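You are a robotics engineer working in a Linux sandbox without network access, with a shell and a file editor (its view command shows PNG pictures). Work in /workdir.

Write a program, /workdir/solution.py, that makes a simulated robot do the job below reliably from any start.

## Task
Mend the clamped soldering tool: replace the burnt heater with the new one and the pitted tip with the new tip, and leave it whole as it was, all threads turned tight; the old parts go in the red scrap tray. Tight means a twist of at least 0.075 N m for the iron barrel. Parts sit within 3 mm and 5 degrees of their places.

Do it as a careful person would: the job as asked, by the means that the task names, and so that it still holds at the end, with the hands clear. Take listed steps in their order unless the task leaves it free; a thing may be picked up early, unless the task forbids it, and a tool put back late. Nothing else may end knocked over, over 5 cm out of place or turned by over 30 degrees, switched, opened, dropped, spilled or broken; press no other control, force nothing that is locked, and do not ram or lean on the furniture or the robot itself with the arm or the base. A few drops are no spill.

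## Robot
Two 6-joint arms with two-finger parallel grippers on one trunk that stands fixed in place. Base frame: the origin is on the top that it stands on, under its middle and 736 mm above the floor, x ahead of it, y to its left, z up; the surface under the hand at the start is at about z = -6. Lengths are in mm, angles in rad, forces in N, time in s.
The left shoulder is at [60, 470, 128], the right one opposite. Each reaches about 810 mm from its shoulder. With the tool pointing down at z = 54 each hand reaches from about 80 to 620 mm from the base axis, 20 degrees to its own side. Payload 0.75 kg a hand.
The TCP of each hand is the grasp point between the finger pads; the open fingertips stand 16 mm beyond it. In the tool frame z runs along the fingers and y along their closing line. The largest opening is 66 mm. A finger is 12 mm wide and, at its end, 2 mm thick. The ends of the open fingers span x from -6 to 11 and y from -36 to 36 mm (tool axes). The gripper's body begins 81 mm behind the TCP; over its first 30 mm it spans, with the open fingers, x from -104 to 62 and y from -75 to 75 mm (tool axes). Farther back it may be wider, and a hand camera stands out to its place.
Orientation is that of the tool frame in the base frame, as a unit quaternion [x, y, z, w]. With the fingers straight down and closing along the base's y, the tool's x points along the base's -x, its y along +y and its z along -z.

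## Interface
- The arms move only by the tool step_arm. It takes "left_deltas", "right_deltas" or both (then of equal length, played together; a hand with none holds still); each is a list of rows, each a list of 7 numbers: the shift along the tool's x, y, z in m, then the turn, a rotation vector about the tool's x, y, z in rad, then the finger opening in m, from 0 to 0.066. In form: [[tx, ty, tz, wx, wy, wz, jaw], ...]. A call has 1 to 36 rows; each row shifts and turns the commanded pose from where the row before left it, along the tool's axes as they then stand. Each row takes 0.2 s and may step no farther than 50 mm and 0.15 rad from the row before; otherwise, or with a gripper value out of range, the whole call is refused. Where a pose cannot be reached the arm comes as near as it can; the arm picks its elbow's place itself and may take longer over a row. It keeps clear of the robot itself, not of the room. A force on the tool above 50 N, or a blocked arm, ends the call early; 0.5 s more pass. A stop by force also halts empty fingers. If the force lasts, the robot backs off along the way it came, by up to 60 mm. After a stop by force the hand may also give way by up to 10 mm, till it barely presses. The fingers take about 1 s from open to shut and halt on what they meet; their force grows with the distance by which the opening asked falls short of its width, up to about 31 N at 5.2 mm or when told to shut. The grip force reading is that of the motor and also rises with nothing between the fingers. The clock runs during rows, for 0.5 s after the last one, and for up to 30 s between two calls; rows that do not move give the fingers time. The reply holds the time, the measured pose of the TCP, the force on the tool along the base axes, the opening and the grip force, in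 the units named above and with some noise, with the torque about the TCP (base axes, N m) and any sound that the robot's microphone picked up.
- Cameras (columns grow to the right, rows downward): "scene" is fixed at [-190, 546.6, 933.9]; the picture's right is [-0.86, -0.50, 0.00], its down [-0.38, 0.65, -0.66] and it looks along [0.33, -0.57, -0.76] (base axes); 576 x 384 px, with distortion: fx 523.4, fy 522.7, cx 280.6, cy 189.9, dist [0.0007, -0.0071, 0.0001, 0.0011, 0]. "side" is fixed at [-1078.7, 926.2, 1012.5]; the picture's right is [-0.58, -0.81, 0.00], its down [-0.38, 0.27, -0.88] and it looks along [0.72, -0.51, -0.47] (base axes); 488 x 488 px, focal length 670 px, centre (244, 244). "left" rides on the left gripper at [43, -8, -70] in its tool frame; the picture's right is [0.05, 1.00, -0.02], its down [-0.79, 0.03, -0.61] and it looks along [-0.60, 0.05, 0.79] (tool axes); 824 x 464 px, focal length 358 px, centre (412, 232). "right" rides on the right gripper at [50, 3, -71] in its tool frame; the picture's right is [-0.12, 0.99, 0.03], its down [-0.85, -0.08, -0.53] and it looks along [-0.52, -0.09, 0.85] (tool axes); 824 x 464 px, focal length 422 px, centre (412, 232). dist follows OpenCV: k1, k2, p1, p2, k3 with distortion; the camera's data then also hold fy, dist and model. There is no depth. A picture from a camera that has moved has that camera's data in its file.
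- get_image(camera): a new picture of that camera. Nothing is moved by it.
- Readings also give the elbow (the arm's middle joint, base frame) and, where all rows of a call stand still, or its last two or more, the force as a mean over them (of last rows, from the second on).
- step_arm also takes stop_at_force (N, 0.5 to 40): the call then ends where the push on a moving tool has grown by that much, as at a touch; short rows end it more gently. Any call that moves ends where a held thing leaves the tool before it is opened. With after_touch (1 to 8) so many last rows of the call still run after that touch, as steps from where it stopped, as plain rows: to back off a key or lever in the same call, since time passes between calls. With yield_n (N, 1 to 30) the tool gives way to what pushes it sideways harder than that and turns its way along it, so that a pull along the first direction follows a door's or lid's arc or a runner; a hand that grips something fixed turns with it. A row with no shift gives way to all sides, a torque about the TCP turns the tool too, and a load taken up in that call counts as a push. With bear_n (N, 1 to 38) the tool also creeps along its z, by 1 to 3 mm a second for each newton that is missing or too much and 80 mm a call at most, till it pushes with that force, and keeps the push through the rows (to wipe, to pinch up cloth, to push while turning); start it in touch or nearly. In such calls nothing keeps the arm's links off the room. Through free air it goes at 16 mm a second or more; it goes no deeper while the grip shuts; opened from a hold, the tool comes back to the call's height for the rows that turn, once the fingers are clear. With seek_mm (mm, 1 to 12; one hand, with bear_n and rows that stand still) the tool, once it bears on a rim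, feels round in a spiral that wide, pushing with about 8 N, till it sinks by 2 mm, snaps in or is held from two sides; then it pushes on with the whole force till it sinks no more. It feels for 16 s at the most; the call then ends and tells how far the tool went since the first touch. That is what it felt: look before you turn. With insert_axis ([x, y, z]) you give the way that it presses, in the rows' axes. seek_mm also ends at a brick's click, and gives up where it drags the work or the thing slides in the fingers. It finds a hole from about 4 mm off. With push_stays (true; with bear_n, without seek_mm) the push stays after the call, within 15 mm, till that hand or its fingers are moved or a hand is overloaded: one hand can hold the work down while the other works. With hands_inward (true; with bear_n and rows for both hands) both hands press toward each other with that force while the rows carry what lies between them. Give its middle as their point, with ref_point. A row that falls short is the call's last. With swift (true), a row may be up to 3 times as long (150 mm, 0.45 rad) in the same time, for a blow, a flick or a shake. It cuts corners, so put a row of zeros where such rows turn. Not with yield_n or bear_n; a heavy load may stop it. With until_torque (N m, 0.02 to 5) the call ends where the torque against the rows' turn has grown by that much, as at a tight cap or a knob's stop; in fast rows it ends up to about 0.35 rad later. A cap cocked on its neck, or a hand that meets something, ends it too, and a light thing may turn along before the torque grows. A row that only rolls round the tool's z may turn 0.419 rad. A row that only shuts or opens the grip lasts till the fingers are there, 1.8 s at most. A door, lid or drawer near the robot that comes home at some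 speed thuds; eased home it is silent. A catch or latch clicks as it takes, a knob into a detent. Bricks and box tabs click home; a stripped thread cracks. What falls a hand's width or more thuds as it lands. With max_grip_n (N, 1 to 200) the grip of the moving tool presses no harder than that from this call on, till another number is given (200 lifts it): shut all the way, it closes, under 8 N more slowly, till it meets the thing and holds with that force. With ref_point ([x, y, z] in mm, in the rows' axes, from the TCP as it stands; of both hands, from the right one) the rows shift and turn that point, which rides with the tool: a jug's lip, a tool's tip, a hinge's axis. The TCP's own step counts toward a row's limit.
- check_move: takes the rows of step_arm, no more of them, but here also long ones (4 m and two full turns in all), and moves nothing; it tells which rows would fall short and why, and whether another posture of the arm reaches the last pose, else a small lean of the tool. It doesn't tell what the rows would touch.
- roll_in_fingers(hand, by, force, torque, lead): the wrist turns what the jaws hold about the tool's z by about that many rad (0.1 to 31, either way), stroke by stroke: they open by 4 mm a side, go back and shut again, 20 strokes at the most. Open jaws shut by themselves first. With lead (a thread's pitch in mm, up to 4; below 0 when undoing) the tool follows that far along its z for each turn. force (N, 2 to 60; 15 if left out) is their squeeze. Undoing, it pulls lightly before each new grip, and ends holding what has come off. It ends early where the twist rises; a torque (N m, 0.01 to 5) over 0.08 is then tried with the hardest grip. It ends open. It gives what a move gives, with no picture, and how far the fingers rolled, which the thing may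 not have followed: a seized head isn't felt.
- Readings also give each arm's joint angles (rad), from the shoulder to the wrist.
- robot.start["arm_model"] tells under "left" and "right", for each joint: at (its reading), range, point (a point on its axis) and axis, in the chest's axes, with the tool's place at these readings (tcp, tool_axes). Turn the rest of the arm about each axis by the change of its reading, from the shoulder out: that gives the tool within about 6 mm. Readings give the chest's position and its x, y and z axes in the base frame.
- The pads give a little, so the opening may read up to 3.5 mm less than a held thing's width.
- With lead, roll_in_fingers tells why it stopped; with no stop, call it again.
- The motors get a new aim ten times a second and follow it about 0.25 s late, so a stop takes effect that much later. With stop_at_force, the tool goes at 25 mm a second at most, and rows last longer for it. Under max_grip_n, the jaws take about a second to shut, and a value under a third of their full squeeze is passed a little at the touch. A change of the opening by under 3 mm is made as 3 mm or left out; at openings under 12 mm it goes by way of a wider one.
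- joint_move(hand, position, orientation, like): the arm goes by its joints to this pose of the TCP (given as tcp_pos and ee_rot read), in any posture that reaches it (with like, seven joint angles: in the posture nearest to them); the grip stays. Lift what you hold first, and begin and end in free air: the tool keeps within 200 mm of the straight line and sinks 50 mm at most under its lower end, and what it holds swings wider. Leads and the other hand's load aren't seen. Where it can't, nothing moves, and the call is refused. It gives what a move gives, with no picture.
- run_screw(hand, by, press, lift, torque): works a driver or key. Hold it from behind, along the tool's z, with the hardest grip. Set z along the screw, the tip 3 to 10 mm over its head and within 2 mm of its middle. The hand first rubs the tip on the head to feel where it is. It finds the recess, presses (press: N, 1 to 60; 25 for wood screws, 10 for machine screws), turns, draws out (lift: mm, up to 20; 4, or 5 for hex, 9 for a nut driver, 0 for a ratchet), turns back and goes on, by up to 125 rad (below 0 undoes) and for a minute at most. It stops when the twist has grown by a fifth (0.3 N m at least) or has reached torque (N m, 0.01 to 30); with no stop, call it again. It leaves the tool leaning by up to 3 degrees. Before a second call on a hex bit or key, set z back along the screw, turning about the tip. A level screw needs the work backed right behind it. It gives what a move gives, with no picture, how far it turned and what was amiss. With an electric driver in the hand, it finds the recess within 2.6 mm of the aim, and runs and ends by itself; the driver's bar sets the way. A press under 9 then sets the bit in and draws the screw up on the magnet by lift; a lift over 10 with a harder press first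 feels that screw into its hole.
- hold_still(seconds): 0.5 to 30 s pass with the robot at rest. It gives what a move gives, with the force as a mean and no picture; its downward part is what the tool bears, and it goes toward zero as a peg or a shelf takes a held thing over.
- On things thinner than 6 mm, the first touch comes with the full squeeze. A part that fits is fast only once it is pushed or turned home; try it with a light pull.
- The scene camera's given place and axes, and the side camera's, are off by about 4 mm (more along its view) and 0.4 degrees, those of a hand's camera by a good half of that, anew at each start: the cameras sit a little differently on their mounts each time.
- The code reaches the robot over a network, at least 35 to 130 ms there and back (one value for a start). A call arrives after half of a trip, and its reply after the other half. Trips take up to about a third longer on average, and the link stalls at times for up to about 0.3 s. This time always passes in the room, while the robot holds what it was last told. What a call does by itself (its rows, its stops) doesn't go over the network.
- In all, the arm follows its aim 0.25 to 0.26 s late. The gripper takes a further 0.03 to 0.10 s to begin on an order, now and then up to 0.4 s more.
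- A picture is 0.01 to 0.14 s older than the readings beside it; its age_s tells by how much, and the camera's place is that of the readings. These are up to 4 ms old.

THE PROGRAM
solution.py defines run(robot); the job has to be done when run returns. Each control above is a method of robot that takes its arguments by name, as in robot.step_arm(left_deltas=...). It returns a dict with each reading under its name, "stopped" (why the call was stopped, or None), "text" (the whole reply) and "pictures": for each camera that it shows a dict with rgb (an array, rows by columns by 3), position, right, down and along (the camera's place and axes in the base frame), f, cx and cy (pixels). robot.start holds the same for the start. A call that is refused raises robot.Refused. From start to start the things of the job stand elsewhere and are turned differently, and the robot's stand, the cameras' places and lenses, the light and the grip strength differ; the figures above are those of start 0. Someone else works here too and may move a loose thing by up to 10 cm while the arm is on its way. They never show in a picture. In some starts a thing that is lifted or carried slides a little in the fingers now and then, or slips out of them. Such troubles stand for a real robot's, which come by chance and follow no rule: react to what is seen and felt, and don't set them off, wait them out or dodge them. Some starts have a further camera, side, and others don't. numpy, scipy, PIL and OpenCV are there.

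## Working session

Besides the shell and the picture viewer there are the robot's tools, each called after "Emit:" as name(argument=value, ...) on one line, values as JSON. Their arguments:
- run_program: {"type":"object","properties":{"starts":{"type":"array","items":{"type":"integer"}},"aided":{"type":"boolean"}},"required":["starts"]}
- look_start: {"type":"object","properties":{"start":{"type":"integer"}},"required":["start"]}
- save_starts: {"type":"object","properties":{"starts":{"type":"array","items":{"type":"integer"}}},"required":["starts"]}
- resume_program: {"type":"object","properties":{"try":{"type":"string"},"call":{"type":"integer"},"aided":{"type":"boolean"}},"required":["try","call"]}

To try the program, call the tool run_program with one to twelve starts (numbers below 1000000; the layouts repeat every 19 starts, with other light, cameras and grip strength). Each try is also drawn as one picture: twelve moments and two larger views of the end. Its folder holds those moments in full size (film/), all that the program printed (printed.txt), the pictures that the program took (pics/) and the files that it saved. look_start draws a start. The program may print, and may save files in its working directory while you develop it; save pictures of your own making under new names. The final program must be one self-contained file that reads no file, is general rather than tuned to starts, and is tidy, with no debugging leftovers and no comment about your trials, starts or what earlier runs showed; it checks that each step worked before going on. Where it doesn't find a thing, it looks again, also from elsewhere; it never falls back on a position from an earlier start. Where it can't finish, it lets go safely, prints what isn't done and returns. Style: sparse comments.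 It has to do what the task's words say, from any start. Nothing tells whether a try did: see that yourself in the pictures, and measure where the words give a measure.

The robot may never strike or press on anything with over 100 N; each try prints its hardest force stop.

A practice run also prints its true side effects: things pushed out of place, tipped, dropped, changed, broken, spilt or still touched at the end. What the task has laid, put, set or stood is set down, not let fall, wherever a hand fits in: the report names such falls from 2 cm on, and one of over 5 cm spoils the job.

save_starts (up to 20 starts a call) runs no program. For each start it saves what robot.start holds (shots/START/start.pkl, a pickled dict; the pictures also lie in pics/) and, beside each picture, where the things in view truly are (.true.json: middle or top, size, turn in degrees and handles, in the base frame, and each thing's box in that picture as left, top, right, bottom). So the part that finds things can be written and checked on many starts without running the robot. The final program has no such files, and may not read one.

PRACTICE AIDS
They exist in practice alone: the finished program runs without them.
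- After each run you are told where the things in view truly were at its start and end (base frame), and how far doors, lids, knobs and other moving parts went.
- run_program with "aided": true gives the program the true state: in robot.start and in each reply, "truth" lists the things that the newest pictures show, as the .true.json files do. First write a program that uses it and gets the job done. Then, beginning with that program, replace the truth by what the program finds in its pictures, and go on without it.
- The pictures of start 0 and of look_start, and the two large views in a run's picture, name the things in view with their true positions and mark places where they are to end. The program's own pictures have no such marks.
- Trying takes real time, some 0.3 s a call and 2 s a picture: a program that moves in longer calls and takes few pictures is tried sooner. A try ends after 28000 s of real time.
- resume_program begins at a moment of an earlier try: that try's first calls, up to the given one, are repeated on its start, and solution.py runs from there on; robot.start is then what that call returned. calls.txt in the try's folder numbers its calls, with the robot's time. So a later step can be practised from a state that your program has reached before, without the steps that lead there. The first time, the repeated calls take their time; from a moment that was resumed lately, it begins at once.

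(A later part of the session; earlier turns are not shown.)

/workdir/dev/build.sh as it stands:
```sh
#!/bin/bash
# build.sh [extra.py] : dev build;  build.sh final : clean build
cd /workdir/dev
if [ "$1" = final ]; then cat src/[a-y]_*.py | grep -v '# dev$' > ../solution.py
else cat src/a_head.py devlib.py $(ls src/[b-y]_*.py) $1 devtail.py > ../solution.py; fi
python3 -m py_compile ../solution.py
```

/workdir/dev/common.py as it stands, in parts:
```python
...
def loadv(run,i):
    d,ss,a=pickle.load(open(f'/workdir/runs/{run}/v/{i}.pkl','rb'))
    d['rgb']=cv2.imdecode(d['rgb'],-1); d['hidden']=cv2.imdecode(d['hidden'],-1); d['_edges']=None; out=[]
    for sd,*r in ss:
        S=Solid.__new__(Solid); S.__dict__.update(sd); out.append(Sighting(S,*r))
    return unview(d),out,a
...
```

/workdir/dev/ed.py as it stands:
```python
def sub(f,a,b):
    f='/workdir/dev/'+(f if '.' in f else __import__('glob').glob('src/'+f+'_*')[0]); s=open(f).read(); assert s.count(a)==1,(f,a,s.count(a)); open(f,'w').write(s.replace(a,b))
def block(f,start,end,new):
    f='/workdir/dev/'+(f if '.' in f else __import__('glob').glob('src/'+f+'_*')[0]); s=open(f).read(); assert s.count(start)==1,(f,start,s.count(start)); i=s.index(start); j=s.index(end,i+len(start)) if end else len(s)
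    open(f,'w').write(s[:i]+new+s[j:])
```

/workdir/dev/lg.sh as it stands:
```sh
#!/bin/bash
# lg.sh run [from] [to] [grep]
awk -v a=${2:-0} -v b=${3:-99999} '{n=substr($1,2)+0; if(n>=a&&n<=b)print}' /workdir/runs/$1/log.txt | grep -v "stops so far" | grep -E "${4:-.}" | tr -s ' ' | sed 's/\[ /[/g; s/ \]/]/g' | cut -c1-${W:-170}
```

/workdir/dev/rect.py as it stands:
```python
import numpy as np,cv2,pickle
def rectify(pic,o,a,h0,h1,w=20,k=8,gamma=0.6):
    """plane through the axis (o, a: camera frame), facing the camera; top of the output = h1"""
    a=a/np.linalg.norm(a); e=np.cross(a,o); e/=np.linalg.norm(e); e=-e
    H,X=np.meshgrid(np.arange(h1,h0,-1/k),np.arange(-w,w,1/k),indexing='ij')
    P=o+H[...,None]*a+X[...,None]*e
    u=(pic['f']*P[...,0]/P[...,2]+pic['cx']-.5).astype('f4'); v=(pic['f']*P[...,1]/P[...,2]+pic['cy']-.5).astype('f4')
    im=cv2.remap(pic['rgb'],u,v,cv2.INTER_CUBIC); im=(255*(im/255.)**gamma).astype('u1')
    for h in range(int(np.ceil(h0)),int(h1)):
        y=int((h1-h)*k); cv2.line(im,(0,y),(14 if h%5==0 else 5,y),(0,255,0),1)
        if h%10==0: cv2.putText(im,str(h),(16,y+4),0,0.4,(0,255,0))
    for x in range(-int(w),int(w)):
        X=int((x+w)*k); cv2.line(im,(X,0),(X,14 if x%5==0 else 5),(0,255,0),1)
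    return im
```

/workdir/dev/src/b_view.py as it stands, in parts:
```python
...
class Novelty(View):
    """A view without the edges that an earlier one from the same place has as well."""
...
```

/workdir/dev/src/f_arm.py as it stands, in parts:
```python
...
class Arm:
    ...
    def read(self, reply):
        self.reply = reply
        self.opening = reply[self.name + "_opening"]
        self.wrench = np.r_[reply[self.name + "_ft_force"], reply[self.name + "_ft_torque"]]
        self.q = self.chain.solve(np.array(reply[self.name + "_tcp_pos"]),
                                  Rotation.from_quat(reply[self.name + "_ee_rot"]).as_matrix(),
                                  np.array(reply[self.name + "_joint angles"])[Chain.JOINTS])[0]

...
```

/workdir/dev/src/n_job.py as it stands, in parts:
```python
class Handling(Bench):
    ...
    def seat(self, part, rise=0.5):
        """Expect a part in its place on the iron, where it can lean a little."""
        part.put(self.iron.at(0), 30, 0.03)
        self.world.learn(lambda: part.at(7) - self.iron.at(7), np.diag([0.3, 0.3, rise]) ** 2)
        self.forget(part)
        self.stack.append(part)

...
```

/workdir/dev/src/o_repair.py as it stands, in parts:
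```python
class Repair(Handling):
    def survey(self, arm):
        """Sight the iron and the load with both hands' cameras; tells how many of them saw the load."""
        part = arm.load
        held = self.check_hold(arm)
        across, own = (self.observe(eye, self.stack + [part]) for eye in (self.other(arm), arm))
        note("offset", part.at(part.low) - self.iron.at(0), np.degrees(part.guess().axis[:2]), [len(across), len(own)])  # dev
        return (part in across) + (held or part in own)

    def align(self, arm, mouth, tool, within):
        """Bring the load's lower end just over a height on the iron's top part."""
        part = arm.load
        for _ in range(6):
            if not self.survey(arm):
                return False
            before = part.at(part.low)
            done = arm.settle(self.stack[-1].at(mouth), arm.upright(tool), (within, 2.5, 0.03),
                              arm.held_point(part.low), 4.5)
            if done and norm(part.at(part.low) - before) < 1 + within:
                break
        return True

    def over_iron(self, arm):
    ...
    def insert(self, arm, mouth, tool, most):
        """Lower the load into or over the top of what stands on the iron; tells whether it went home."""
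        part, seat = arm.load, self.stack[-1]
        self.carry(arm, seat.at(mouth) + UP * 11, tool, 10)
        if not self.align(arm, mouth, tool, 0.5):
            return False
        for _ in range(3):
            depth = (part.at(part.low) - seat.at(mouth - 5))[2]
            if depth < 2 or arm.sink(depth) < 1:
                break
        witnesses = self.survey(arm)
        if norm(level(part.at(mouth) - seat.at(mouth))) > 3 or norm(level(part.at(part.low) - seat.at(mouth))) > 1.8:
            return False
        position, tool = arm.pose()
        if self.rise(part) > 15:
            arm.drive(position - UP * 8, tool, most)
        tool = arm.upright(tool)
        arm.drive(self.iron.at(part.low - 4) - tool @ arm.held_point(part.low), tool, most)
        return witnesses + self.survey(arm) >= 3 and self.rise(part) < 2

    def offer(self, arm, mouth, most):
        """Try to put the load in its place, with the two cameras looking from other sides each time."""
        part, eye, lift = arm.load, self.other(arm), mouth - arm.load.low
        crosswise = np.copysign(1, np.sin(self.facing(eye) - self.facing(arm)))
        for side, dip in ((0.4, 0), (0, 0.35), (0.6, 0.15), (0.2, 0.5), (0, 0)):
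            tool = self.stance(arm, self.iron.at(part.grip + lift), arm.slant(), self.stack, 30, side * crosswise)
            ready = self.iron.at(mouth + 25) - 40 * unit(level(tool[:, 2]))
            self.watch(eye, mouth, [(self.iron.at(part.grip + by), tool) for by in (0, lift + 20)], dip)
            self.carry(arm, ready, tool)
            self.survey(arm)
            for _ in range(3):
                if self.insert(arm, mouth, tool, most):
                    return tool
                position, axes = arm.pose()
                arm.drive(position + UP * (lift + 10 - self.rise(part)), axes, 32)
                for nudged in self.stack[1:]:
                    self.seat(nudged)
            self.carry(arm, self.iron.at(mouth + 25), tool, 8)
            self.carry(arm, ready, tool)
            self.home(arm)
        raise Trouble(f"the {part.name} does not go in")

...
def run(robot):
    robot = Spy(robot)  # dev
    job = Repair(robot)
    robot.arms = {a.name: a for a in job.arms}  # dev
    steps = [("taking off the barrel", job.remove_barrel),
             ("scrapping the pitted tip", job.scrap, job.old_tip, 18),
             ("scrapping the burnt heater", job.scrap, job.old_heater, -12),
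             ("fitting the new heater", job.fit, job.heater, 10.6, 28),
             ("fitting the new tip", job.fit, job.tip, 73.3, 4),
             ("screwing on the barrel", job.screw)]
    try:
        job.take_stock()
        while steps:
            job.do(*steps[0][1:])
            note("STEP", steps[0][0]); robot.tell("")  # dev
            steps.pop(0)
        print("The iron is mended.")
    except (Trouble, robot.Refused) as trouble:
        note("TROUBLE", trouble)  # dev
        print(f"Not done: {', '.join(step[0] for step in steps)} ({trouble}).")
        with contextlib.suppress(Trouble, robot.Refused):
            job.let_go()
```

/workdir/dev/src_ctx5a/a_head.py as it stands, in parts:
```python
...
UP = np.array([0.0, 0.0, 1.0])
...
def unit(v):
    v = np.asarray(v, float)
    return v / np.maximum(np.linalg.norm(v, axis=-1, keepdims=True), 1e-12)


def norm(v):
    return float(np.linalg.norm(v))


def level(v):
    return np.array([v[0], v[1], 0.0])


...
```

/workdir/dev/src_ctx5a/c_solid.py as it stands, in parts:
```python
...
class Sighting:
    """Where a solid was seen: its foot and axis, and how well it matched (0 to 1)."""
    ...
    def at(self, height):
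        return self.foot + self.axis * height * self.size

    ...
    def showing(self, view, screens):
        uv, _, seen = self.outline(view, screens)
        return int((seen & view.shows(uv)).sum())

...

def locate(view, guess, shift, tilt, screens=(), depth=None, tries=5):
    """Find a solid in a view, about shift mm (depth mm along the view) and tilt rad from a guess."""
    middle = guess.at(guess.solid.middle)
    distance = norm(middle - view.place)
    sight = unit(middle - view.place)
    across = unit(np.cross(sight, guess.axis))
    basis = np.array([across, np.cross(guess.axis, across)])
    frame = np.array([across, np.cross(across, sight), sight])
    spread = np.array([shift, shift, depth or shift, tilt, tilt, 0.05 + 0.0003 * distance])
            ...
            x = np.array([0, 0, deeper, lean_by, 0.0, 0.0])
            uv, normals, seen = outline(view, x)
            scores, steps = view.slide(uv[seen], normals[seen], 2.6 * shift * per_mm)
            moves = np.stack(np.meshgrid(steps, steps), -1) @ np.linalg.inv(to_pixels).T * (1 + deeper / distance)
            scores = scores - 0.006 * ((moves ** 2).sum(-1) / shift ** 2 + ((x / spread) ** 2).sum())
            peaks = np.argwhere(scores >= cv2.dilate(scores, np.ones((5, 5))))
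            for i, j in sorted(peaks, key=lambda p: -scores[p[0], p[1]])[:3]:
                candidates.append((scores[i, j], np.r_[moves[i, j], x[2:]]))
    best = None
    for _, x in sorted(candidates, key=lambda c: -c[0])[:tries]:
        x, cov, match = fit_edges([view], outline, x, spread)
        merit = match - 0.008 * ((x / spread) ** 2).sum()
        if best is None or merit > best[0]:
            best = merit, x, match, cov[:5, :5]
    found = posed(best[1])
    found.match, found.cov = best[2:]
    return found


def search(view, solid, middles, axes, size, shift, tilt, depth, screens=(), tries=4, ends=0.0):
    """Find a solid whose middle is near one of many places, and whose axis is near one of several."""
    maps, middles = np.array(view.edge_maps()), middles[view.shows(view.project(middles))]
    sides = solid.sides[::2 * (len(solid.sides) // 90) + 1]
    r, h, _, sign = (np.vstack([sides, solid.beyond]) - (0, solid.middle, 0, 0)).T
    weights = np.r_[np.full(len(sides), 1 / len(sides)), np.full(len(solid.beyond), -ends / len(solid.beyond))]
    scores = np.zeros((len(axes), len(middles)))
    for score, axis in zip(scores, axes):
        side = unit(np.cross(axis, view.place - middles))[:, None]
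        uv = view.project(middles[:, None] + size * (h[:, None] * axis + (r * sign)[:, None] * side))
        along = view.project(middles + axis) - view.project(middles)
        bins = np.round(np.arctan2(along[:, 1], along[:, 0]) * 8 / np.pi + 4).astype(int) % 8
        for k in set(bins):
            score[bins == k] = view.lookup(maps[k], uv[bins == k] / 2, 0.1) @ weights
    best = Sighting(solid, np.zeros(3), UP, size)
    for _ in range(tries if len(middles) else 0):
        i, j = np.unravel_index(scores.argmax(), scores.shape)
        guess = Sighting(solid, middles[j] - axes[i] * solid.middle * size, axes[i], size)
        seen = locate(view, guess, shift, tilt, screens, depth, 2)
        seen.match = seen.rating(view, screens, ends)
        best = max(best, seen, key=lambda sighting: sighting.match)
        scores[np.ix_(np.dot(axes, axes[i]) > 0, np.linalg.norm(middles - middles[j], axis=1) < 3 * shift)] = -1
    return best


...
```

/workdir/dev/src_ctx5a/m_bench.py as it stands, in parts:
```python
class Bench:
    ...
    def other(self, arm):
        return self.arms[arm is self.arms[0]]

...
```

```bash
cd /workdir/dev && W=120 ./lg.sh 034_start84 345 353 "sight" | sed 's/\[.*\[v/[v/' ; grep -E "^#(349|353) " ../runs/034_start84/log.txt | grep -o "right.\{12\}\|\[v.*" | tr '\n' ' '; cat > t84.py <<'E'
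from common import *
import re
run='034_start84'
k=[re.search(r'\[v(\d+)',l).group(1) for l in open(f'../runs/{run}/log.txt') if l.startswith('#349 ') and '[v' in l][0]
old=loadv(run,k)[0]
for i,delta,sp in ((201,(2.66,-4.01,.36),1.37),(208,(3.39,-2.48,8.65),3.07)):
    v,ss,t=loadv(run,str(i)); s=ss[0]
    g=Sighting(s.solid,s.at(s.solid.middle)-np.array(delta)-UP*s.solid.middle*s.size,UP,s.size)
    far=norm(g.foot-v.place)
    for name,e in (('plain',v),('novel',Novelty(v,old))):
        for tries in (5,12):
            r=locate(e,g,1.2*sp+1,.03,(),max(1.2*sp+1,.04*far),tries)
            print(i,name,tries,round(r.match,2),r.showing(v,()),r.at(s.solid.middle)-g.at(s.solid.middle),far)
E
python3 t84.py
```

```text
#346 460s sight left new tip 0.72 70 [v173]
#349 466s sight right new heater 0.76 190 [v174]
#349 466s sight right iron 0.54 175 [v175]
#349 466s sight right iron 0.54 175 [v176]
#352 470s sight left new tip 0.87 70 [v177]
#353 470s sight right new heater 0.8 190 [v178]
#353 470s sight right iron 0.54 175 [v179]
#353 470s sight right new tip 0.38 52 [v180]
#353 470s sight right iron 0.54 175 [v181]
#353 470s sight right new tip 0.39 67 [v182]
right new heater  [v174] right iron 0.54 1 [v175] right iron 0.54 1 [v176] right new heater  [v178] right iron 0.54 1 [v179] right new tip 0.3 [v180] right iron 0.54 1 [v181] right new tip 0.3 [v182] 201 plain 5 0.35 67 [ 2.42 -1.85  0.25] 173.06531155221194
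201 plain 12 0.61 39 [-1.28 -0.9   0.36] 173.06531155221194
201 novel 5 0.33 67 [ 2.53 -1.82  0.22] 173.06531155221194
201 novel 12 0.42 39 [-1.14 -0.37  0.29] 173.06531155221194
208 plain 5 0.39 63 [ 3.36 -0.29  0.57] 183.6560275324954
208 plain 12 0.39 63 [ 3.36 -0.29  0.57] 183.6560275324954
208 novel 5 0.24 68 [ 2.45 -3.23  3.61] 183.6560275324954
208 novel 12 0.28 70 [4.58 0.48 0.13] 183.6560275324954
```

```bash
cd /workdir/dev && python3 st.py 028 033 034 | grep -o "^[0-9/]*\|tries [0-9 ]*" | paste - - | tr '\n' ';'; echo; W=150 ./lg.sh 034_start77 0 9999 "STEP|offset|fitted|sink" | awk '/fitting the new heater/{f=1} f' | awk '/fitting the new tip/{print; exit} {print}'
```

```text
028/66	tries 1 1 ;028/67	tries 1 1 ;028/68	tries 0 0 ;028/69	tries 1 1 ;028/70	tries 1 1 ;028/71	tries 2 1 ;028/72	tries 1 1 ;028/73	tries 1 1 ;028/74	tries 1 1 ;028/75	tries 1 1 ;033/78	tries 1 1 ;033/79	tries 1 1 ;033/80	tries 1 1 ;033/81	tries 1 1 ;033/82	tries 1 1 ;033/83	tries 2 1 ;033/84	tries 1 3 ;033/85	tries 1 2 ;033/86	tries 1 1 ;033/87	tries 1 1 ;033/88	tries 1 1 ;033/89	tries 1 3 ;034/77	tries 1 3 ;034/78	tries 1 1 ;034/83	tries 1 1 ;034/84	tries 1 4 ;034/85	tries 1 1 ;034/89	tries 1 1 ;
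#339 431s STEP fitting the new heater 
#367 466s offset [-18.65 34.63 95.94] [-0.3 -0.48] [3, 3] 
#371 470s offset [-0.1 -0.45 84.71] [-0.38 -0.52] [2, 2] 
#382 479s offset [0.87 0.49 78.25] [-0.51 -0.44] [2, 2] 
#384 483s sink 9.519 8.142 [0.1 1.2 2.6 0.05 0. 0.02] 
#387 483s offset [0.13 -1.7 70.45] [-0.52 -1.11] [2, 2] 
#396 492s offset [0.63 -0.94 46.15] [-0.76 0.39] [2, 3] 
#408 506s offset [-0.06 -2.05 81.67] [-0.35 -0.59] [2, 2] 
#412 508s offset [1.17 0.12 76.3] [0.19 -0.81] [2, 2] 
#416 514s sink 8.517 6.732 [-0.3 6.3 -1.5 -0.13 -0.05 -0.01] 
#419 514s offset [1.55 -1.43 71.84] [2.47 -4.67] [3, 2] 
#426 521s offset [1.06 -1.74 83.14] [-0.41 0.4] [2, 2] 
#431 525s offset [2.27 0.32 79.44] [-0.73 -0.35] [2, 2] 
#433 529s sink 10.63 9.895 [-0.9 4.2 -0.6 0.07 0.04 0.02] 
#436 529s offset [1.23 -1.06 70.18] [-0.86 -1.1] [3, 2] 
#447 540s offset [0.44 -0.65 47.31] [0.09 0.59] [3, 3] 
#453 547s fitted 0.253 [0.14 0.05] [3, 3] 
#455 552s STEP fitting the new tip 
```

```bash
cd /workdir/dev && grep -E "^#(370|381|386|395|407|411|418|425|430|435|446) .*new tip" ../runs/034_start77/log.txt | tr -s ' ' | sed 's/\] \[.*\[v/] [v/' | uniq -w 40; cat > wit.py <<'E'
import re,glob,sys,numpy as np
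for p in sys.argv[1:]:
  for r in sorted(glob.glob(f'../runs/{p}_*')):
    L=open(r+'/log.txt').read().split('\n'); out=[]
    for name,a,b in (('new heater','scrapping the burnt','fitting the new heater'),('new tip','fitting the new heater','fitting the new tip')):
        i=[k for k,l in enumerate(L) if 'STEP '+a in l]; j=[k for k,l in enumerate(L) if 'STEP '+b in l]
        if not(i and j): continue
        S=L[i[0]:j[0]]; k=[n for n,l in enumerate(S) if ' offset ' in l]; w=[l.split()[3] for l in S[:k[0]+1] if ' sight ' in l][-1]
        d={}
        for l in S[k[0]:k[-1]]:
            m=re.match(r'#(\d+) \S+ sight (\w+) '+name+r' (\S+) (\d+)',l)
            if m and m.group(2)!=w: d[m.group(1)]=(float(m.group(3)),int(m.group(4)))
        x=np.array(list(d.values())); out.append('%s m%.2f/%.2f s%d'%(name[4:],np.median(x[:,0]),x[:,0].min(),np.median(x[:,1])) if len(x) else 'none')
    print(r[-11:].replace('_start','/'),*out)
E
python3 wit.py 033 034
```

```text
#370 470s sight right new tip 0.34 67 [ 4.35 -0.62 -0.51] [v176]
#370 470s sight right new tip 0.35 67 [ 4.35 -0.65 -0.53] [v178]
#381 479s sight right new tip 0.3 66 [ 2.73 -3.1 1.01] [v184]
#386 483s sight right new tip 0.33 65 [ 3.49 -2.3 2.49] [v192]
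#395 492s sight right new tip 0.41 51 [ 4.52 -0.54 11.38] [v201]
#407 506s sight right new tip 0.31 66 [ 2.12 -3.47 -0.07] [v210]
#411 508s sight right new tip 0.37 66 [ 4.93 -0.27 -0.73] [v217]
#411 508s sight right new tip 0.36 66 [ 4.9 -0.36 -0.76] [v219]
#418 514s sight right new tip 0.58 40 [-0.52 0.84 1.46] [v225]
#418 514s sight right new tip 0.54 52 [-1.24 -3.21 1.69] [v227]
#425 521s sight right new tip 0.3 74 [ 3.5 -1.17 -0.17] [v235]
#430 525s sight right new tip 0.31 76 [ 2.56 -2.8 0.17] [v242]
#435 529s sight right new tip 0.56 42 [-1.91 0.15 0.94] [v249]
#446 540s sight right new tip 0.65 41 [0.51 1.06 0.12] [v256]
033/78 heater m0.82/0.81 s134 tip m0.84/0.74 s75
033/79 heater m0.81/0.80 s119 tip m0.84/0.80 s68
033/80 heater m0.73/0.67 s111 tip m0.82/0.64 s61
033/81 heater m0.70/0.61 s95 tip m0.52/0.35 s45
033/82 heater m0.73/0.73 s105 tip m0.77/0.72 s55
033/83 heater m0.66/0.47 s106 tip m0.78/0.68 s53
033/84 heater m0.49/0.43 s110 tip m0.68/0.60 s58
033/85 heater m0.69/0.64 s154 tip m0.65/0.33 s79
033/86 heater m0.65/0.63 s109 tip m0.78/0.75 s54
033/87 heater m0.68/0.63 s103 tip m0.73/0.72 s57
033/88 heater m0.83/0.78 s144 tip m0.77/0.76 s72
033/89 heater m0.75/0.73 s121 tip m0.83/0.71 s71
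034/77 heater m0.63/0.56 s98 tip m0.35/0.30 s66
034/78 heater m0.81/0.80 s112 tip m0.79/0.54 s56
034/83 heater m0.61/0.39 s101 tip m0.64/0.34 s38
034/84 heater m0.65/0.57 s96 tip m0.61/0.27 s57
034/85 heater m0.59/0.56 s102 tip m0.66/0.31 s40
034/89 heater m0.68/0.63 s101 tip m0.77/0.75 s44
```

```bash
cd /workdir/dev && cp -r src src_ctx5 && python3 - <<'E'
from ed import *
sub('c','''    best = None
    for _, x in sorted(candidates, key=lambda c: -c[0])[:tries]:
''','''    best, starts = None, []
    for _, x in sorted(candidates, key=lambda c: -c[0]):
        if len(starts) < tries or len(starts) < 2 * tries - 2 and all(abs(x[0] - other[0]) > 1.5 for other in starts):
            starts.append(x)
    for x in starts:
''')
E
cat > twit.py <<'E'
from common import *
import re
new=locate
src=open('src_ctx5/c_solid.py').read(); exec(src[src.index('def locate'):src.index('def search')]); old_loc=locate
for run in sys.argv[1:]:
    L=open(f'../runs/{run}/log.txt').read().split('\n')
    for name,a,b in (('new tip','fitting the new heater','fitting the new tip'),):
        i=[k for k,l in enumerate(L) if 'STEP '+a in l]; j=[k for k,l in enumerate(L) if 'STEP '+b in l]
        S=L[i[0]:j[0]]; k=[n for n,l in enumerate(S) if ' offset ' in l]; w=[l.split()[3] for l in S[:k[0]+1] if ' sight ' in l][-1]
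        back=None; done=set(); out=[]; fresh=False
        for n,l in enumerate(S[:k[-1]]):
            if ' choose ' in l and l.split()[3]!=w: fresh=True
            if ' sight ' not in l or l.split()[3]==w: continue
            idx=re.search(r'\[v(\d+)',l).group(1)
            if fresh: back=loadv(run,idx)[0]; fresh=False
            if name not in l or l.split()[0] in done or back is None: continue
            done.add(l.split()[0])
            A=[np.array(x.split(),float) for x in re.findall(r'\[([^v\]]*)\]',l)]
            v,ss,t=loadv(run,idx); s=ss[0]
            g=Sighting(s.solid,s.at(s.solid.middle)-A[0]-UP*s.solid.middle*s.size,UP,s.size); far=norm(g.foot-v.place); sh=1.2*A[2].max()+1
            e=Novelty(v,back); ac=unit(np.cross(g.at(70)-v.place,UP)); o=[]
            for f in (old_loc,new):
                r=f(e,g,sh,.03,(),max(sh,.04*far)); o.append('%.2f/%d/%+.1f'%(r.match,r.showing(v,()),(r.at(50)-g.at(50))@ac))
            out.append(o[0] if o[0]==o[1] else 'v%s:%s>%s'%(idx,*o))
        print(run,' '.join(out))
E
python3 twit.py 034_start77 034_start84 034_start83 034_start85 033_start81 033_start85
```

```text
034_start77 0.78/57/+0.7 v176:0.34/66/+4.5>0.42/43/-0.6 0.47/43/-0.9 v192:0.33/67/+4.1>0.52/41/-1.0 0.64/43/-0.0 v210:0.38/43/-3.4>0.47/43/-1.5 v217:0.36/66/+4.5>0.48/40/-0.3 0.59/40/-1.3 v235:0.31/74/+4.2>0.42/52/-0.6 v242:0.31/75/+4.1>0.37/44/-2.5 0.56/42/-1.3 0.70/46/+0.0
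034_start84 0.37/67/+1.1 0.64/38/-0.9 0.76/40/-0.3 v201:0.33/67/+3.2>0.42/39/-1.1 v208:0.24/68/+3.7>0.38/59/+1.5 v216:0.33/65/+4.2>0.47/54/+1.0 0.77/39/-0.9 0.80/39/-0.6 v235:0.38/66/+4.0>0.53/40/-0.3 v242:0.38/67/+4.2>0.45/40/-0.9 v249:0.29/70/+4.1>0.30/59/+2.8 0.73/42/+0.1 0.76/40/-0.9 0.59/40/-0.4 v276:0.58/41/-0.5>0.68/39/-0.1 0.42/39/-1.0 0.35/62/+3.9 v302:0.29/84/+4.6>0.33/81/+4.2 0.67/56/-0.0 0.60/55/-0.4 0.68/57/-0.8 0.61/57/-0.6 0.61/59/+0.1 0.69/57/-0.2 0.63/64/+0.3
034_start83 0.81/61/+0.9 0.63/38/+0.2 0.66/39/-0.2 0.67/38/-0.3 v191:0.37/71/+4.6>0.70/37/+0.1
034_start85 0.72/73/+1.1 0.65/41/-0.5 0.69/39/-0.2 0.66/38/-0.3 v204:0.32/65/+2.7>0.55/50/-0.6
033_start81 0.72/77/+1.5 0.65/41/-0.3 0.67/35/-1.4 0.63/32/-1.1 0.67/34/-0.6 0.69/34/-0.6 0.58/30/-0.3 0.33/42/-1.2 v229:0.36/67/+1.8>0.46/32/-0.2
033_start85 0.73/95/+4.0 0.80/59/-0.4 0.75/27/-3.8 0.55/32/-4.4 0.77/28/-6.1 0.72/22/-8.2 0.24/84/+2.9 0.20/93/+4.2 v226:0.31/81/+0.0>0.67/35/-9.7 0.28/80/+0.8 0.27/80/+0.9 0.28/79/+0.6 0.26/80/+0.6 0.28/77/+0.4 0.23/71/-0.3 0.24/84/+1.6
```

```bash
cd /workdir/dev && python3 - <<'E'
from ed import *
sub('o','''        """Bring the load's lower end just over a height on the iron's top part."""
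        part = arm.load
        for _ in range(6):
            if not self.survey(arm):
                return False
            before = part.at(part.low)
''','''        """Bring the load's lower end just over a height on the iron's top part; tells how many cameras saw it."""
        part = arm.load
        for _ in range(6):
            witnesses = self.survey(arm)
            if not witnesses:
                break
            before = part.at(part.low)
''')
sub('o','''            if done and norm(part.at(part.low) - before) < 1 + within:
                break
        return True
''','''            if done and norm(part.at(part.low) - before) < 1 + within:
                break
        return witnesses
''')
sub('o','''        if not self.align(arm, mouth, tool, 0.5):
            return False
''','''        witnesses = self.align(arm, mouth, tool, 0.5)
        if not witnesses:
            return False
''')
sub('o','''        witnesses = self.survey(arm)
        if norm(level(part.at(mouth)''','''        witnesses += self.survey(arm)
        if norm(level(part.at(mouth)''')
sub('o','witnesses + self.survey(arm) >= 3','witnesses + self.survey(arm) >= 4')
sub('o','''                    self.seat(nudged)
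''','''                    self.seat(nudged)
                if self.survey(arm) < 2:
                    break
''')
sub('o','except (Trouble, robot.Refused) as trouble','except (Trouble, ValueError, robot.Refused) as trouble')
sub('o','contextlib.suppress(Trouble, robot.Refused)','contextlib.suppress(Trouble, ValueError, robot.Refused)')
E
./build.sh && echo ok
```

```text
ok
```

Emit:
run_program(starts=[90,91,92,93,94,95,96,97,98,99,103,104])

```text
start 90: the program ran to its end; ended at 802 s after 583 calls; force stops 0; side effects: none; picture: runs/035_start90/film.png
truly, at the start (base frame, mm): new heater middle [72.0, 163.0, 40.0], turned -124.0 degrees; iron barrel middle [99.0, -68.0, 166.0], turned -94.0 degrees; red scrap tray top [35.0, -284.0, 1.0], turned -93.0 degrees; loose mains plug middle [349.0, -441.0, 5.0], turned -61.0 degrees; unplugged cord middle [197.0, -265.0, 2.0]; red scrap tray middle [35.0, -284.0, 8.0], turned -93.0 degrees
truly, at the end (base frame, mm): new tip middle [100.0, -68.0, 194.0], turned -177.0 degrees; iron barrel middle [99.0, -68.0, 166.0], turned -117.0 degrees; burnt heater middle [51.0, -271.0, 5.0], turned 166.0 degrees; pitted tip middle [18.0, -283.0, 4.0], turned -173.0 degrees; red scrap tray top [35.0, -284.0, 1.0], turned -94.0 degrees; red scrap tray middle [35.0, -284.0, 8.0], turned -94.0 degrees; spares block middle [51.0, 147.0, 12.0], turned -124.0 degrees; unplugged cord middle [197.0, -265.0, 2.0]
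The iron is mended.

start 91: the program ran to its end; ended at 704 s after 515 calls; force stops 0; side effects: none; picture: runs/035_start91/film.png
truly, at the start (base frame, mm): new tip middle [136.0, 103.0, 39.0], turned -79.0 degrees; new heater middle [114.0, 157.0, 41.0], turned -80.0 degrees; iron barrel middle [134.0, -7.0, 165.0], turned -85.0 degrees; red scrap tray top [103.0, -231.0, 3.0], turned -85.0 degrees; unplugged cord middle [232.0, -207.0, 4.0]; soldering iron leaflet middle [332.0, 199.0, 142.0], turned -87.0 degrees; red scrap tray middle [103.0, -231.0, 10.0], turned -85.0 degrees; loose mains plug middle [382.0, -392.0, 7.0], turned -59.0 degrees
truly, at the end (base frame, mm): new tip middle [135.0, -7.0, 192.0], turned -29.0 degrees; new heater middle [135.0, -7.0, 163.0], turned -75.0 degrees; iron barrel middle [134.0, -7.0, 165.0], turned 152.0 degrees; burnt heater middle [120.0, -227.0, 7.0], turned 147.0 degrees; pitted tip middle [88.0, -228.0, 6.0], turned 170.0 degrees; red scrap tray top [103.0, -231.0, 3.0], turned -85.0 degrees; red scrap tray middle [103.0, -231.0, 10.0], turned -85.0 degrees; spares block middle [111.0, 129.0, 14.0], turned -81.0 degrees; soldering iron leaflet middle [332.0, 199.0, 142.0], turned -87.0 degrees; unplugged cord middle [232.0, -207.0, 4.0]; loose mains plug middle [382.0, -392.0, 7.0], turned -59.0 degrees
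The iron is mended.

start 92: the program ran to its end; ended at 760 s after 581 calls; force stops 0; side effects: none; picture: runs/035_start92/film.png
truly, at the start (base frame, mm): new tip middle [140.0, 107.0, 41.0], turned -93.0 degrees; new heater middle [145.0, 170.0, 43.0], turned -108.0 degrees; iron barrel middle [100.0, -14.0, 185.0], turned -96.0 degrees; red scrap tray top [26.0, -227.0, -1.0], turned -96.0 degrees; loose mains plug middle [335.0, -405.0, 3.0], turned -71.0 degrees; unplugged cord middle [185.0, -219.0, 1.0]; red scrap tray middle [26.0, -227.0, 6.0], turned -96.0 degrees; soldering iron leaflet middle [353.0, 87.0, 125.0], turned -81.0 degrees
truly, at the end (base frame, mm): new tip middle [100.0, -14.0, 216.0], turned -44.0 degrees; new heater middle [100.0, -14.0, 183.0], turned -59.0 degrees; iron barrel middle [100.0, -14.0, 185.0], turned -127.0 degrees; burnt heater middle [36.0, -219.0, 4.0], turned 168.0 degrees; pitted tip middle [5.0, -227.0, 3.0], turned -170.0 degrees; red scrap tray top [26.0, -227.0, -1.0], turned -96.0 degrees; spares block middle [128.0, 144.0, 12.0], turned -108.0 degrees; red scrap tray middle [26.0, -227.0, 6.0], turned -96.0 degrees; unplugged cord middle [185.0, -219.0, 1.0]; soldering iron leaflet middle [353.0, 87.0, 125.0], turned -81.0 degrees; loose mains plug middle [335.0, -405.0, 3.0], turned -71.0 degrees
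The iron is mended.

start 93: the program ran to its end; ended at 678 s after 527 calls; force stops 0; side effects: none; picture: runs/035_start93/film.png
truly, at the start (base frame, mm): new tip middle [105.0, 122.0, 39.0], turned -105.0 degrees; new heater middle [75.0, 174.0, 41.0], turned -74.0 degrees; iron barrel middle [184.0, 57.0, 177.0], turned -89.0 degrees; red scrap tray top [138.0, -164.0, -1.0], turned -89.0 degrees; unplugged cord middle [272.0, -145.0, 0.0]; soldering iron leaflet middle [493.0, 51.0, 135.0], turned -87.0 degrees; red scrap tray middle [138.0, -164.0, 6.0], turned -89.0 degrees; spares block middle [75.0, 144.0, 11.0], turned -74.0 degrees; loose mains plug middle [435.0, -313.0, 3.0], turned -54.0 degrees
truly, at the end (base frame, mm): new tip middle [184.0, 57.0, 207.0], turned -113.0 degrees; new heater middle [184.0, 57.0, 175.0], turned -11.0 degrees; iron barrel middle [184.0, 57.0, 177.0], turned 19.0 degrees; burnt heater middle [154.0, -161.0, 4.0], turned -13.0 degrees; pitted tip middle [124.0, -163.0, 2.0], turned -13.0 degrees; red scrap tray top [137.0, -166.0, -1.0], turned -89.0 degrees; red scrap tray middle [137.0, -166.0, 6.0], turned -89.0 degrees; spares block middle [74.0, 146.0, 11.0], turned -74.0 degrees; unplugged cord middle [272.0, -145.0, 0.0]
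The iron is mended.

start 94: the program ran to its end; ended at 812 s after 585 calls; force stops 0; side effects: none; picture: runs/035_start94/film.png
truly, at the start (base frame, mm): new heater middle [50.0, 265.0, 37.0], turned -77.0 degrees; iron barrel middle [93.0, 27.0, 167.0], turned -96.0 degrees; red scrap tray top [19.0, -186.0, -3.0], turned -96.0 degrees; loose mains plug middle [262.0, -421.0, 1.0], turned -96.0 degrees; soldering iron leaflet middle [375.0, 32.0, 128.0], turned -106.0 degrees; spares block middle [48.0, 237.0, 9.0], turned -77.0 degrees
truly, at the end (base frame, mm): new tip middle [93.0, 27.0, 195.0], turned -165.0 degrees; new heater middle [93.0, 27.0, 165.0], turned -14.0 degrees; iron barrel middle [93.0, 27.0, 167.0], turned -126.0 degrees; burnt heater middle [26.0, -173.0, 2.0], turned -153.0 degrees; red scrap tray top [19.0, -186.0, -3.0], turned -96.0 degrees; spares block middle [49.0, 238.0, 9.0], turned -76.0 degrees; red scrap tray middle [19.0, -186.0, 5.0], turned -96.0 degrees; unplugged cord middle [182.0, -183.0, -2.0]; loose mains plug middle [262.0, -421.0, 1.0], turned -96.0 degrees; soldering iron leaflet middle [375.0, 32.0, 128.0], turned -106.0 degrees
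The iron is mended.

start 95: the program ran to its end; ended at 721 s after 522 calls; force stops 0; side effects: none; picture: runs/035_start95/film.png
truly, at the start (base frame, mm): new tip middle [68.0, 155.0, 39.0], turned -178.0 degrees; new heater middle [109.0, 210.0, 42.0], turned -128.0 degrees; iron barrel middle [164.0, -38.0, 183.0], turned -92.0 degrees; red scrap tray top [108.0, -256.0, -2.0], turned -92.0 degrees; unplugged cord middle [237.0, -237.0, -1.0]; loose mains plug middle [375.0, -408.0, 2.0], turned -53.0 degrees; red scrap tray middle [108.0, -256.0, 6.0], turned -92.0 degrees; soldering iron leaflet middle [441.0, 190.0, 137.0], turned -76.0 degrees
truly, at the end (base frame, mm): new tip middle [164.0, -38.0, 214.0], turned 180.0 degrees; new heater middle [164.0, -38.0, 181.0], turned -126.0 degrees; iron barrel middle [164.0, -38.0, 183.0], turned 110.0 degrees; burnt heater middle [130.0, -251.0, 3.0], turned 9.0 degrees; pitted tip middle [99.0, -249.0, 2.0], turned -8.0 degrees; red scrap tray top [108.0, -256.0, -2.0], turned -92.0 degrees; red scrap tray middle [108.0, -256.0, 6.0], turned -92.0 degrees; spares block middle [84.0, 193.0, 11.0], turned -127.0 degrees; unplugged cord middle [237.0, -237.0, -1.0]; soldering iron leaflet middle [441.0, 190.0, 137.0], turned -76.0 degrees; loose mains plug middle [375.0, -408.0, 2.0], turned -53.0 degrees
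The iron is mended.

start 96: the program ran to its end; ended at 705 s after 526 calls; force stops 0; side effects: none; picture: runs/035_start96/film.png
truly, at the start (base frame, mm): new tip middle [131.0, 229.0, 40.0], turned -114.0 degrees; new heater middle [98.0, 268.0, 43.0], turned -56.0 degrees; iron barrel middle [124.0, -12.0, 185.0], turned -88.0 degrees; red scrap tray top [84.0, -233.0, -1.0], turned -88.0 degrees; soldering iron leaflet middle [378.0, 88.0, 122.0], turned -75.0 degrees; unplugged cord middle [272.0, -185.0, 0.0]; spares block middle [107.0, 238.0, 12.0], turned -56.0 degrees; red scrap tray middle [84.0, -233.0, 6.0], turned -88.0 degrees
truly, at the end (base frame, mm): new tip middle [125.0, -12.0, 216.0], turned -75.0 degrees; new heater middle [125.0, -11.0, 183.0], turned -11.0 degrees; iron barrel middle [124.0, -12.0, 185.0], turned -150.0 degrees; burnt heater middle [99.0, -229.0, 4.0], turned -3.0 degrees; pitted tip middle [67.0, -225.0, 2.0], turned 172.0 degrees; red scrap tray top [84.0, -233.0, -1.0], turned -88.0 degrees; spares block middle [107.0, 238.0, 12.0], turned -56.0 degrees; red scrap tray middle [84.0, -233.0, 6.0], turned -88.0 degrees; unplugged cord middle [272.0, -185.0, 0.0]; soldering iron leaflet middle [378.0, 88.0, 122.0], turned -75.0 degrees
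The iron is mended.

start 97: the program ran to its end; ended at 894 s after 537 calls; force stops 0; side effects: none; picture: runs/035_start97/film.png
truly, at the start (base frame, mm): new tip middle [-5.0, 243.0, 45.0], turned 52.0 degrees; new heater middle [-3.0, 288.0, 47.0], turned -114.0 degrees; iron barrel middle [58.0, 51.0, 189.0], turned -91.0 degrees; red scrap tray top [7.0, -169.0, 3.0], turned -91.0 degrees; soldering iron leaflet middle [338.0, 260.0, 123.0], turned -68.0 degrees; loose mains plug middle [253.0, -387.0, 7.0], turned -89.0 degrees
truly, at the end (base frame, mm): new tip middle [-4.0, 243.0, 45.0], turned 52.0 degrees; new heater middle [207.0, 161.0, 4.0], turned 129.0 degrees; iron barrel middle [108.0, 212.0, 39.0], turned -94.0 degrees; burnt heater middle [16.0, -156.0, 8.0], turned -139.0 degrees; pitted tip middle [-5.0, -176.0, 6.0], turned 47.0 degrees; red scrap tray top [7.0, -168.0, 3.0], turned -91.0 degrees; red scrap tray middle [7.0, -168.0, 9.0], turned -91.0 degrees; spares block middle [-23.0, 264.0, 16.0], turned -114.0 degrees; unplugged cord middle [155.0, -156.0, 4.0]; soldering iron leaflet middle [341.0, 261.0, 123.0], turned -68.0 degrees; loose mains plug middle [253.0, -387.0, 7.0], turned -89.0 degrees
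Not done: fitting the new heater, fitting the new tip, screwing on the barrel (the new heater could not be picked up).

start 98: the program ran to its end; ended at 714 s after 545 calls; force stops 0; side effects: none; picture: runs/035_start98/film.png
truly, at the start (base frame, mm): new tip middle [56.0, 148.0, 38.0], turned 4.0 degrees; new heater middle [80.0, 191.0, 41.0], turned -116.0 degrees; iron barrel middle [155.0, 111.0, 176.0], turned -85.0 degrees; red scrap tray top [124.0, -112.0, -1.0], turned -85.0 degrees; soldering iron leaflet middle [375.0, 273.0, 134.0], turned -98.0 degrees; loose mains plug middle [428.0, -255.0, 3.0], turned -54.0 degrees
truly, at the end (base frame, mm): new tip middle [155.0, 111.0, 206.0], turned -23.0 degrees; new heater middle [155.0, 111.0, 173.0], turned -101.0 degrees; iron barrel middle [155.0, 111.0, 176.0], turned -38.0 degrees; burnt heater middle [135.0, -105.0, 3.0], turned 148.0 degrees; pitted tip middle [108.0, -104.0, 2.0], turned 171.0 degrees; red scrap tray top [125.0, -110.0, -1.0], turned -85.0 degrees; spares block middle [61.0, 170.0, 11.0], turned -116.0 degrees; red scrap tray middle [125.0, -110.0, 5.0], turned -85.0 degrees; soldering iron leaflet middle [375.0, 273.0, 134.0], turned -98.0 degrees; unplugged cord middle [265.0, -82.0, 0.0]
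The iron is mended.

start 99: the program ran to its end; ended at 749 s after 534 calls; force stops 0; side effects: none; picture: runs/035_start99/film.png
truly, at the start (base frame, mm): new tip middle [77.0, 182.0, 42.0], turned 81.0 degrees; new heater middle [59.0, 233.0, 45.0], turned -52.0 degrees; iron barrel middle [172.0, -8.0, 188.0], turned -84.0 degrees; red scrap tray top [147.0, -232.0, 0.0], turned -84.0 degrees; soldering iron leaflet middle [367.0, 150.0, 125.0], turned -72.0 degrees; unplugged cord middle [301.0, -197.0, 2.0]; red scrap tray middle [147.0, -232.0, 7.0], turned -84.0 degrees; spares block middle [71.0, 203.0, 14.0], turned -52.0 degrees; loose mains plug middle [447.0, -395.0, 5.0], turned -86.0 degrees
truly, at the end (base frame, mm): new tip middle [172.0, -8.0, 219.0], turned -35.0 degrees; new heater middle [172.0, -8.0, 185.0], turned -36.0 degrees; iron barrel middle [172.0, -8.0, 188.0], turned -8.0 degrees; burnt heater middle [163.0, -226.0, 5.0], turned -11.0 degrees; pitted tip middle [134.0, -224.0, 4.0], turned 159.0 degrees; red scrap tray top [147.0, -233.0, 0.0], turned -84.0 degrees; spares block middle [71.0, 203.0, 14.0], turned -52.0 degrees; red scrap tray middle [147.0, -233.0, 7.0], turned -84.0 degrees; soldering iron leaflet middle [367.0, 150.0, 125.0], turned -72.0 degrees; unplugged cord middle [301.0, -197.0, 2.0]
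The iron is mended.

start 103: the program ran to its end; ended at 791 s after 620 calls; force stops 0; side effects: none; picture: runs/035_start103/film.png
truly, at the start (base frame, mm): new tip middle [251.0, 127.0, 41.0], turned 136.0 degrees; new heater middle [252.0, 191.0, 43.0], turned -110.0 degrees; iron barrel middle [184.0, 27.0, 185.0], turned -89.0 degrees; pitted tip middle [184.0, 27.0, 217.0], turned -89.0 degrees; red scrap tray top [137.0, -193.0, -1.0], turned -89.0 degrees; spares block middle [233.0, 166.0, 12.0], turned -110.0 degrees; unplugged cord middle [292.0, -166.0, 0.0]; soldering iron leaflet middle [479.0, 43.0, 119.0], turned -71.0 degrees; red scrap tray middle [137.0, -193.0, 6.0], turned -89.0 degrees; loose mains plug middle [385.0, -399.0, 3.0], turned -84.0 degrees
truly, at the end (base frame, mm): new tip middle [184.0, 27.0, 217.0], turned 165.0 degrees; new heater middle [184.0, 27.0, 183.0], turned -83.0 degrees; iron barrel middle [184.0, 27.0, 185.0], turned -109.0 degrees; burnt heater middle [151.0, -185.0, 4.0], turned 159.0 degrees; pitted tip middle [117.0, -182.0, 3.0], turned 166.0 degrees; red scrap tray top [137.0, -193.0, -1.0], turned -89.0 degrees; red scrap tray middle [137.0, -193.0, 6.0], turned -89.0 degrees; spares block middle [233.0, 166.0, 12.0], turned -110.0 degrees; unplugged cord middle [292.0, -166.0, 0.0]; loose mains plug middle [385.0, -399.0, 3.0], turned -84.0 degrees
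The iron is mended.

start 104: the program ran to its end; ended at 841 s after 609 calls; force stops 0; side effects: none; picture: runs/035_start104/film.png
truly, at the start (base frame, mm): new tip middle [4.0, 135.0, 34.0], turned 149.0 degrees; new heater middle [13.0, 173.0, 36.0], turned -103.0 degrees; iron barrel middle [121.0, 41.0, 166.0], turned -94.0 degrees; red scrap tray top [56.0, -175.0, -3.0], turned -94.0 degrees; soldering iron leaflet middle [380.0, 206.0, 125.0], turned -101.0 degrees; unplugged cord middle [192.0, -170.0, -3.0]; red scrap tray middle [56.0, -175.0, 4.0], turned -94.0 degrees; spares block middle [-1.0, 148.0, 8.0], turned -103.0 degrees; loose mains plug middle [306.0, -386.0, 0.0], turned -51.0 degrees
truly, at the end (base frame, mm): new tip middle [121.0, 41.0, 194.0], turned 137.0 degrees; new heater middle [121.0, 41.0, 164.0], turned -39.0 degrees; iron barrel middle [121.0, 41.0, 166.0], turned -114.0 degrees; burnt heater middle [69.0, -168.0, 1.0], turned 152.0 degrees; pitted tip middle [41.0, -164.0, 0.0], turned -20.0 degrees; red scrap tray top [56.0, -174.0, -3.0], turned -94.0 degrees; red scrap tray middle [56.0, -174.0, 4.0], turned -94.0 degrees; spares block middle [-1.0, 146.0, 8.0], turned -104.0 degrees; unplugged cord middle [192.0, -170.0, -3.0]; soldering iron leaflet middle [380.0, 206.0, 125.0], turned -101.0 degrees; loose mains plug middle [306.0, -386.0, 0.0], turned -51.0 degrees
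The iron is mended.
```

```bash
cd /workdir/dev && python3 st.py 035; W=150 ./lg.sh 035_start97 0 9999 "STEP|SLIP|seize|offset|fitted|sink|pick|TROUBLE|>>|swung|spot" | awk '/scrapping the burnt/{f=1} f' | head -70
```

```text
035/103 253 76 68 125 82 187 | tries 1 1 | rod r0.85 l0.78 | lo12 str7 tp-0.17 tp+0.17 scT scT f-0.1 f-0.3 gap-0.1TT
035/104 243 71 99 83 135 210 | tries 1 2 | rod r0.67 l0.71 | lo10 str7 tp+0.07 scT >>? >>? scT f-0.3 swung f0.4 gap-0.4TT
035/90 256 82 76 122 80 186 | tries 2 1 | rod r0.80 l0.72 | lo12 str8 tp+0.14 scT scT f0.0 f0.0 gap-0.2TT
035/91 228 68 66 88 70 184 | tries 1 1 | rod r0.75 l0.78 | lo19 str7 tp+0.14 scT scT f0.1 f0.1 gap-0.2TT
035/92 244 69 63 77 109 198 | tries 1 1 | rod r0.81 l0.74 | lo17 str7 tp+0.13 scT scT f0.8 f0.0 gap-0.1TT
035/93 210 67 71 82 82 166 | tries 1 1 | rod r0.72 l0.73 | lo11 str6 tp+0.15 scT scT f-0.1 f-0.0 gap-0.2TT
035/94 254 75 95 93 101 194 | tries 1 2 | rod r0.78 l0.53 | lo11 str7 tp+0.09 >>R >>R scT >>R >>R scT f-0.3 f0.0 gap-0.2TT
035/95 217 80 72 76 85 190 | tries 1 1 | rod r0.84 l0.68 | lo11 str6 tp+0.13 scT scT f0.2 f-0.1 gap0.0TT
035/96 243 67 63 76 67 189 | tries 1 1 | rod r0.71 l0.65 | lo13 str8 tp+0.14 scT scT f0.2 f0.2 gap-0.4TT
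035/97 274 74 70 | tries 1 0 | rod | lo11 str7 tp-0.16 tp+0.06 scT scT >>thud f0.0 TROUBLE
035/98 211 72 68 79 112 172 | tries 1 2 | rod r0.72 l0.71 | lo14 str6 tp+0.15 scT scT f-0.2 f0.1 gap-0.1TT
035/99 220 73 67 106 87 196 | tries 2 1 | rod r0.81 l0.76 | lo12 str6 tp+0.14 scT scT f-0.1 f-0.0 gap0.0TT
#288 418s STEP scrapping the burnt heater 
#304 450s seize new heater 2.8 
#316 464s offset [19.73 41.23 35.88] [-0.81 -0.28] [2, 2] 
#320 468s offset [-2.8 0.37 22.78] [-0.68 0.06] [2, 1] 
#324 470s offset [0.39 0.79 16.48] [-0.77 -1.32] [2, 1] 
#326 475s sink 11.169 7.125 [-1. 7.8 2.6 0.04 -0.01 0.] 
#327 476s sink 4.05 0.071 [-0.8 9.4 3.9 0.01 0.04 0.02] 
#330 476s offset [0.19 -1.62 9.72] [-0.49 -3.07] [2, 1] 
#343 491s offset [3.51 -9.82 0.64] [0.04 2.46] [2, 2] 
#350 502s >> step_arm None ['heard: thud'] 
#353 504s fitted 0.0 [-0. -0.] [0, 1] 
#366 526s pick left 0 0.6 30.771 
#384 572s seize new heater 3.1 
#387 585s spot [195. 146.1 9.12] 76.116 
#407 615s pick left 0 0.3 0.842 
#425 656s seize new heater 2.8 
#428 667s spot [195. 146.1 9.12] 76.116 
#445 693s pick left 0 0.3 0.0 
#466 738s seize new heater 3.1 
#469 749s spot [195. 146.1 9.12] 76.116 
#490 780s pick left 3.142 0 0.0 
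#509 824s seize new heater 2.8 
#512 837s spot [195. 146.1 9.12] 76.116 
#529 865s TROUBLE the new heater could not be picked up 
```

```bash
cd /workdir/dev && W=150 ./lg.sh 035_start97 310 345 "sight|offset|drive|settle|surprise|choose" | sed 's/ 0\.9[0-9]* \[v/ [v/; s/ 1\.0[0-9]* \[v/ [v/'
```

```text
#311 461s sight right iron 0.74 159 [2.32 -3.35 1.42] [-0.27 -0.62] [8.84 9.97 6.1] [v202]
#314 464s sight left new heater 0.84 152 [0.02 0.01 0.14] [-0.71 -0.06] [0.24 0.56 0.83] [v203]
#315 464s sight right iron 0.73 159 [0.25 -2.56 -0.47] [0.17 -0.19] [0.5 0.62 3.48] [v204]
#315 464s sight right new heater 0.64 149 [-3.07 3.65 0.39] [-0.84 -0.88] [6.94 6.28 6.75] [v205]
#316 464s sight left new heater 0.83 151 [-0.02 -0.07 -0.03] [-0.9 -0.23] [0.11 0.24 0.61] [v206]
#316 464s sight left iron 0.63 73 [2.05 -1.04 2.86] [-0.15 -0.52] [2.75 1.7 3.23] [v207]
#316 464s offset [19.73 41.23 35.88] [-0.81 -0.28] [2, 2] 
#318 468s sight left new heater 0.87 151 [0. -0.01 0.08] [-0.67 0.04] [0.22 0.53 0.72] [v208]
#319 468s sight right iron 0.73 159 [-0.02 -0.3 -0.26] [0.14 -0.08] [0.37 0.45 2.17] [v209]
#319 468s sight right new heater 0.71 122 [-0.43 -0.67 0.51] [-0.61 -0.2] [1.58 1.95 2.61] [v210]
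#320 468s sight left new heater 0.86 151 [0.01 0. 0.02] [-0.72 -0.03] [0.11 0.23 0.55] [v211]
#320 468s offset [-2.8 0.37 22.78] [-0.68 0.06] [2, 1] 
#321 470s settle left 1 [-0.15 -0.05 -1.4 -1.38 0.61 -1.38] 
#322 470s sight left new heater 0.86 151 [-0.01 -0.02 -0.02] [-0.71 -1.28] [0.22 0.53 0.69] [v212]
#323 470s sight right iron 0.72 159 [-0.04 0.03 -0.16] [0.12 -0.1] [0.36 0.43 1.72] [v213]
#323 470s sight right new heater 0.69 113 [0.23 -0.44 0.] [-0.82 -1.32] [0.76 1.47 2.18] [v214]
#324 470s sight left new heater 0.84 151 [-0.02 -0.05 -0.03] [-0.78 -1.36] [0.11 0.23 0.53] [v215]
#324 470s offset [0.39 0.79 16.48] [-0.77 -1.32] [2, 1] 
#325 473s settle left 1 [0.42 0.27 -1.69 -1.29 0.96 -0.49] 
#328 476s sight left new heater 0.83 152 [0.01 0.13 0.16] [-0.53 -3.02] [0.22 0.53 0.68] [v216]
#329 476s sight right iron 0.71 159 [-0.01 0.03 -0.09] [0.08 -0.1] [0.35 0.42 1.52] [v217]
#329 476s sight right new heater 0.81 112 [0.93 -2.33 -0.21] [-0.2 -3.8] [1.23 2.14 2.29] [v218]
#330 476s sight left new heater 0.84 151 [0.03 0.08 0.1] [-0.52 -3.28] [0.11 0.23 0.53] [v219]
#330 476s offset [0.19 -1.62 9.72] [-0.49 -3.07] [2, 1] 
#331 480s drive 0.0 1.308 [1.22 -1.85 11.41] [-0.1 -9.5 4.3 0.12 -0.01 -0.04] 3.1 
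#332 481s drive 0.0 0.834 [1.63 -2.77 10.57] [2.3 -1.3 7. 0.17 0.07 -0.05] 3.1 
#333 483s drive 4.0 7.367 [2.48 -2.36 3.2] [1.8 -6.3 3.9 -0.38 0.02 0.] 3.1 
#334 484s drive 0.0 0.194 [1.31 -1.74 3.01] [1.4 -9.2 3.5 0.12 -0.11 -0.05] 2.8 
#335 485s drive 4.0 -0.133 [1.51 -1.72 3.14] [-0.3 -1.2 10.3 -0.22 -0.05 0.07] 2.8 
#336 486s drive 8.0 -0.008 [1.55 -1.67 3.15] [1.9 1.4 13. -0.44 0.02 0.1] 2.8 
#337 488s drive 12.0 -0.102 [1.65 -1.66 3.25] [1.5 3.4 19.5 -0.41 0.07 0.07] 2.8 
#338 489s drive 16.0 -0.003 [1.67 -1.58 3.26] [1.4 3.2 26.2 -0.16 0.04 0.03] 2.8 
#339 490s drive 20.0 -0.014 [1.76 -1.58 3.27] [1.1 4.1 31. -0.1 0.08 -0.01] 2.8 
#340 491s drive 24.0 7.745 [2.07 -2.29 -4.47] [1.5 0.2 29.8 -0.35 0.1 0.09] 3.1 
#341 491s sight left new heater 0.81 117 [-0.54 -1.31 7.67] [0.11 1.61] [0.22 0.53 0.68] [v220]
#341 491s surprise 179.153 
#342 491s sight right iron 0.66 159 [-0.15 0.32 -0.09] [-0.13 0.13] [0.35 0.42 1.39] [v221]
#342 491s sight right new heater 0.72 109 [0.52 -0.97 0.37] [0.6 1.61] [2.15 3.11 2.77] [v222]
#343 491s sight left new heater 0.83 118 [0.07 0.23 0.37] [0.31 1.88] [0.13 0.24 0.72] [v223]
#343 491s sight left iron 0.73 29 [-2.05 5.02 0.03] [0.58 -0.21] [1.53 0.85 1.48] [v224]
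#343 491s offset [3.51 -9.82 0.64] [0.04 2.46] [2, 2] 
```

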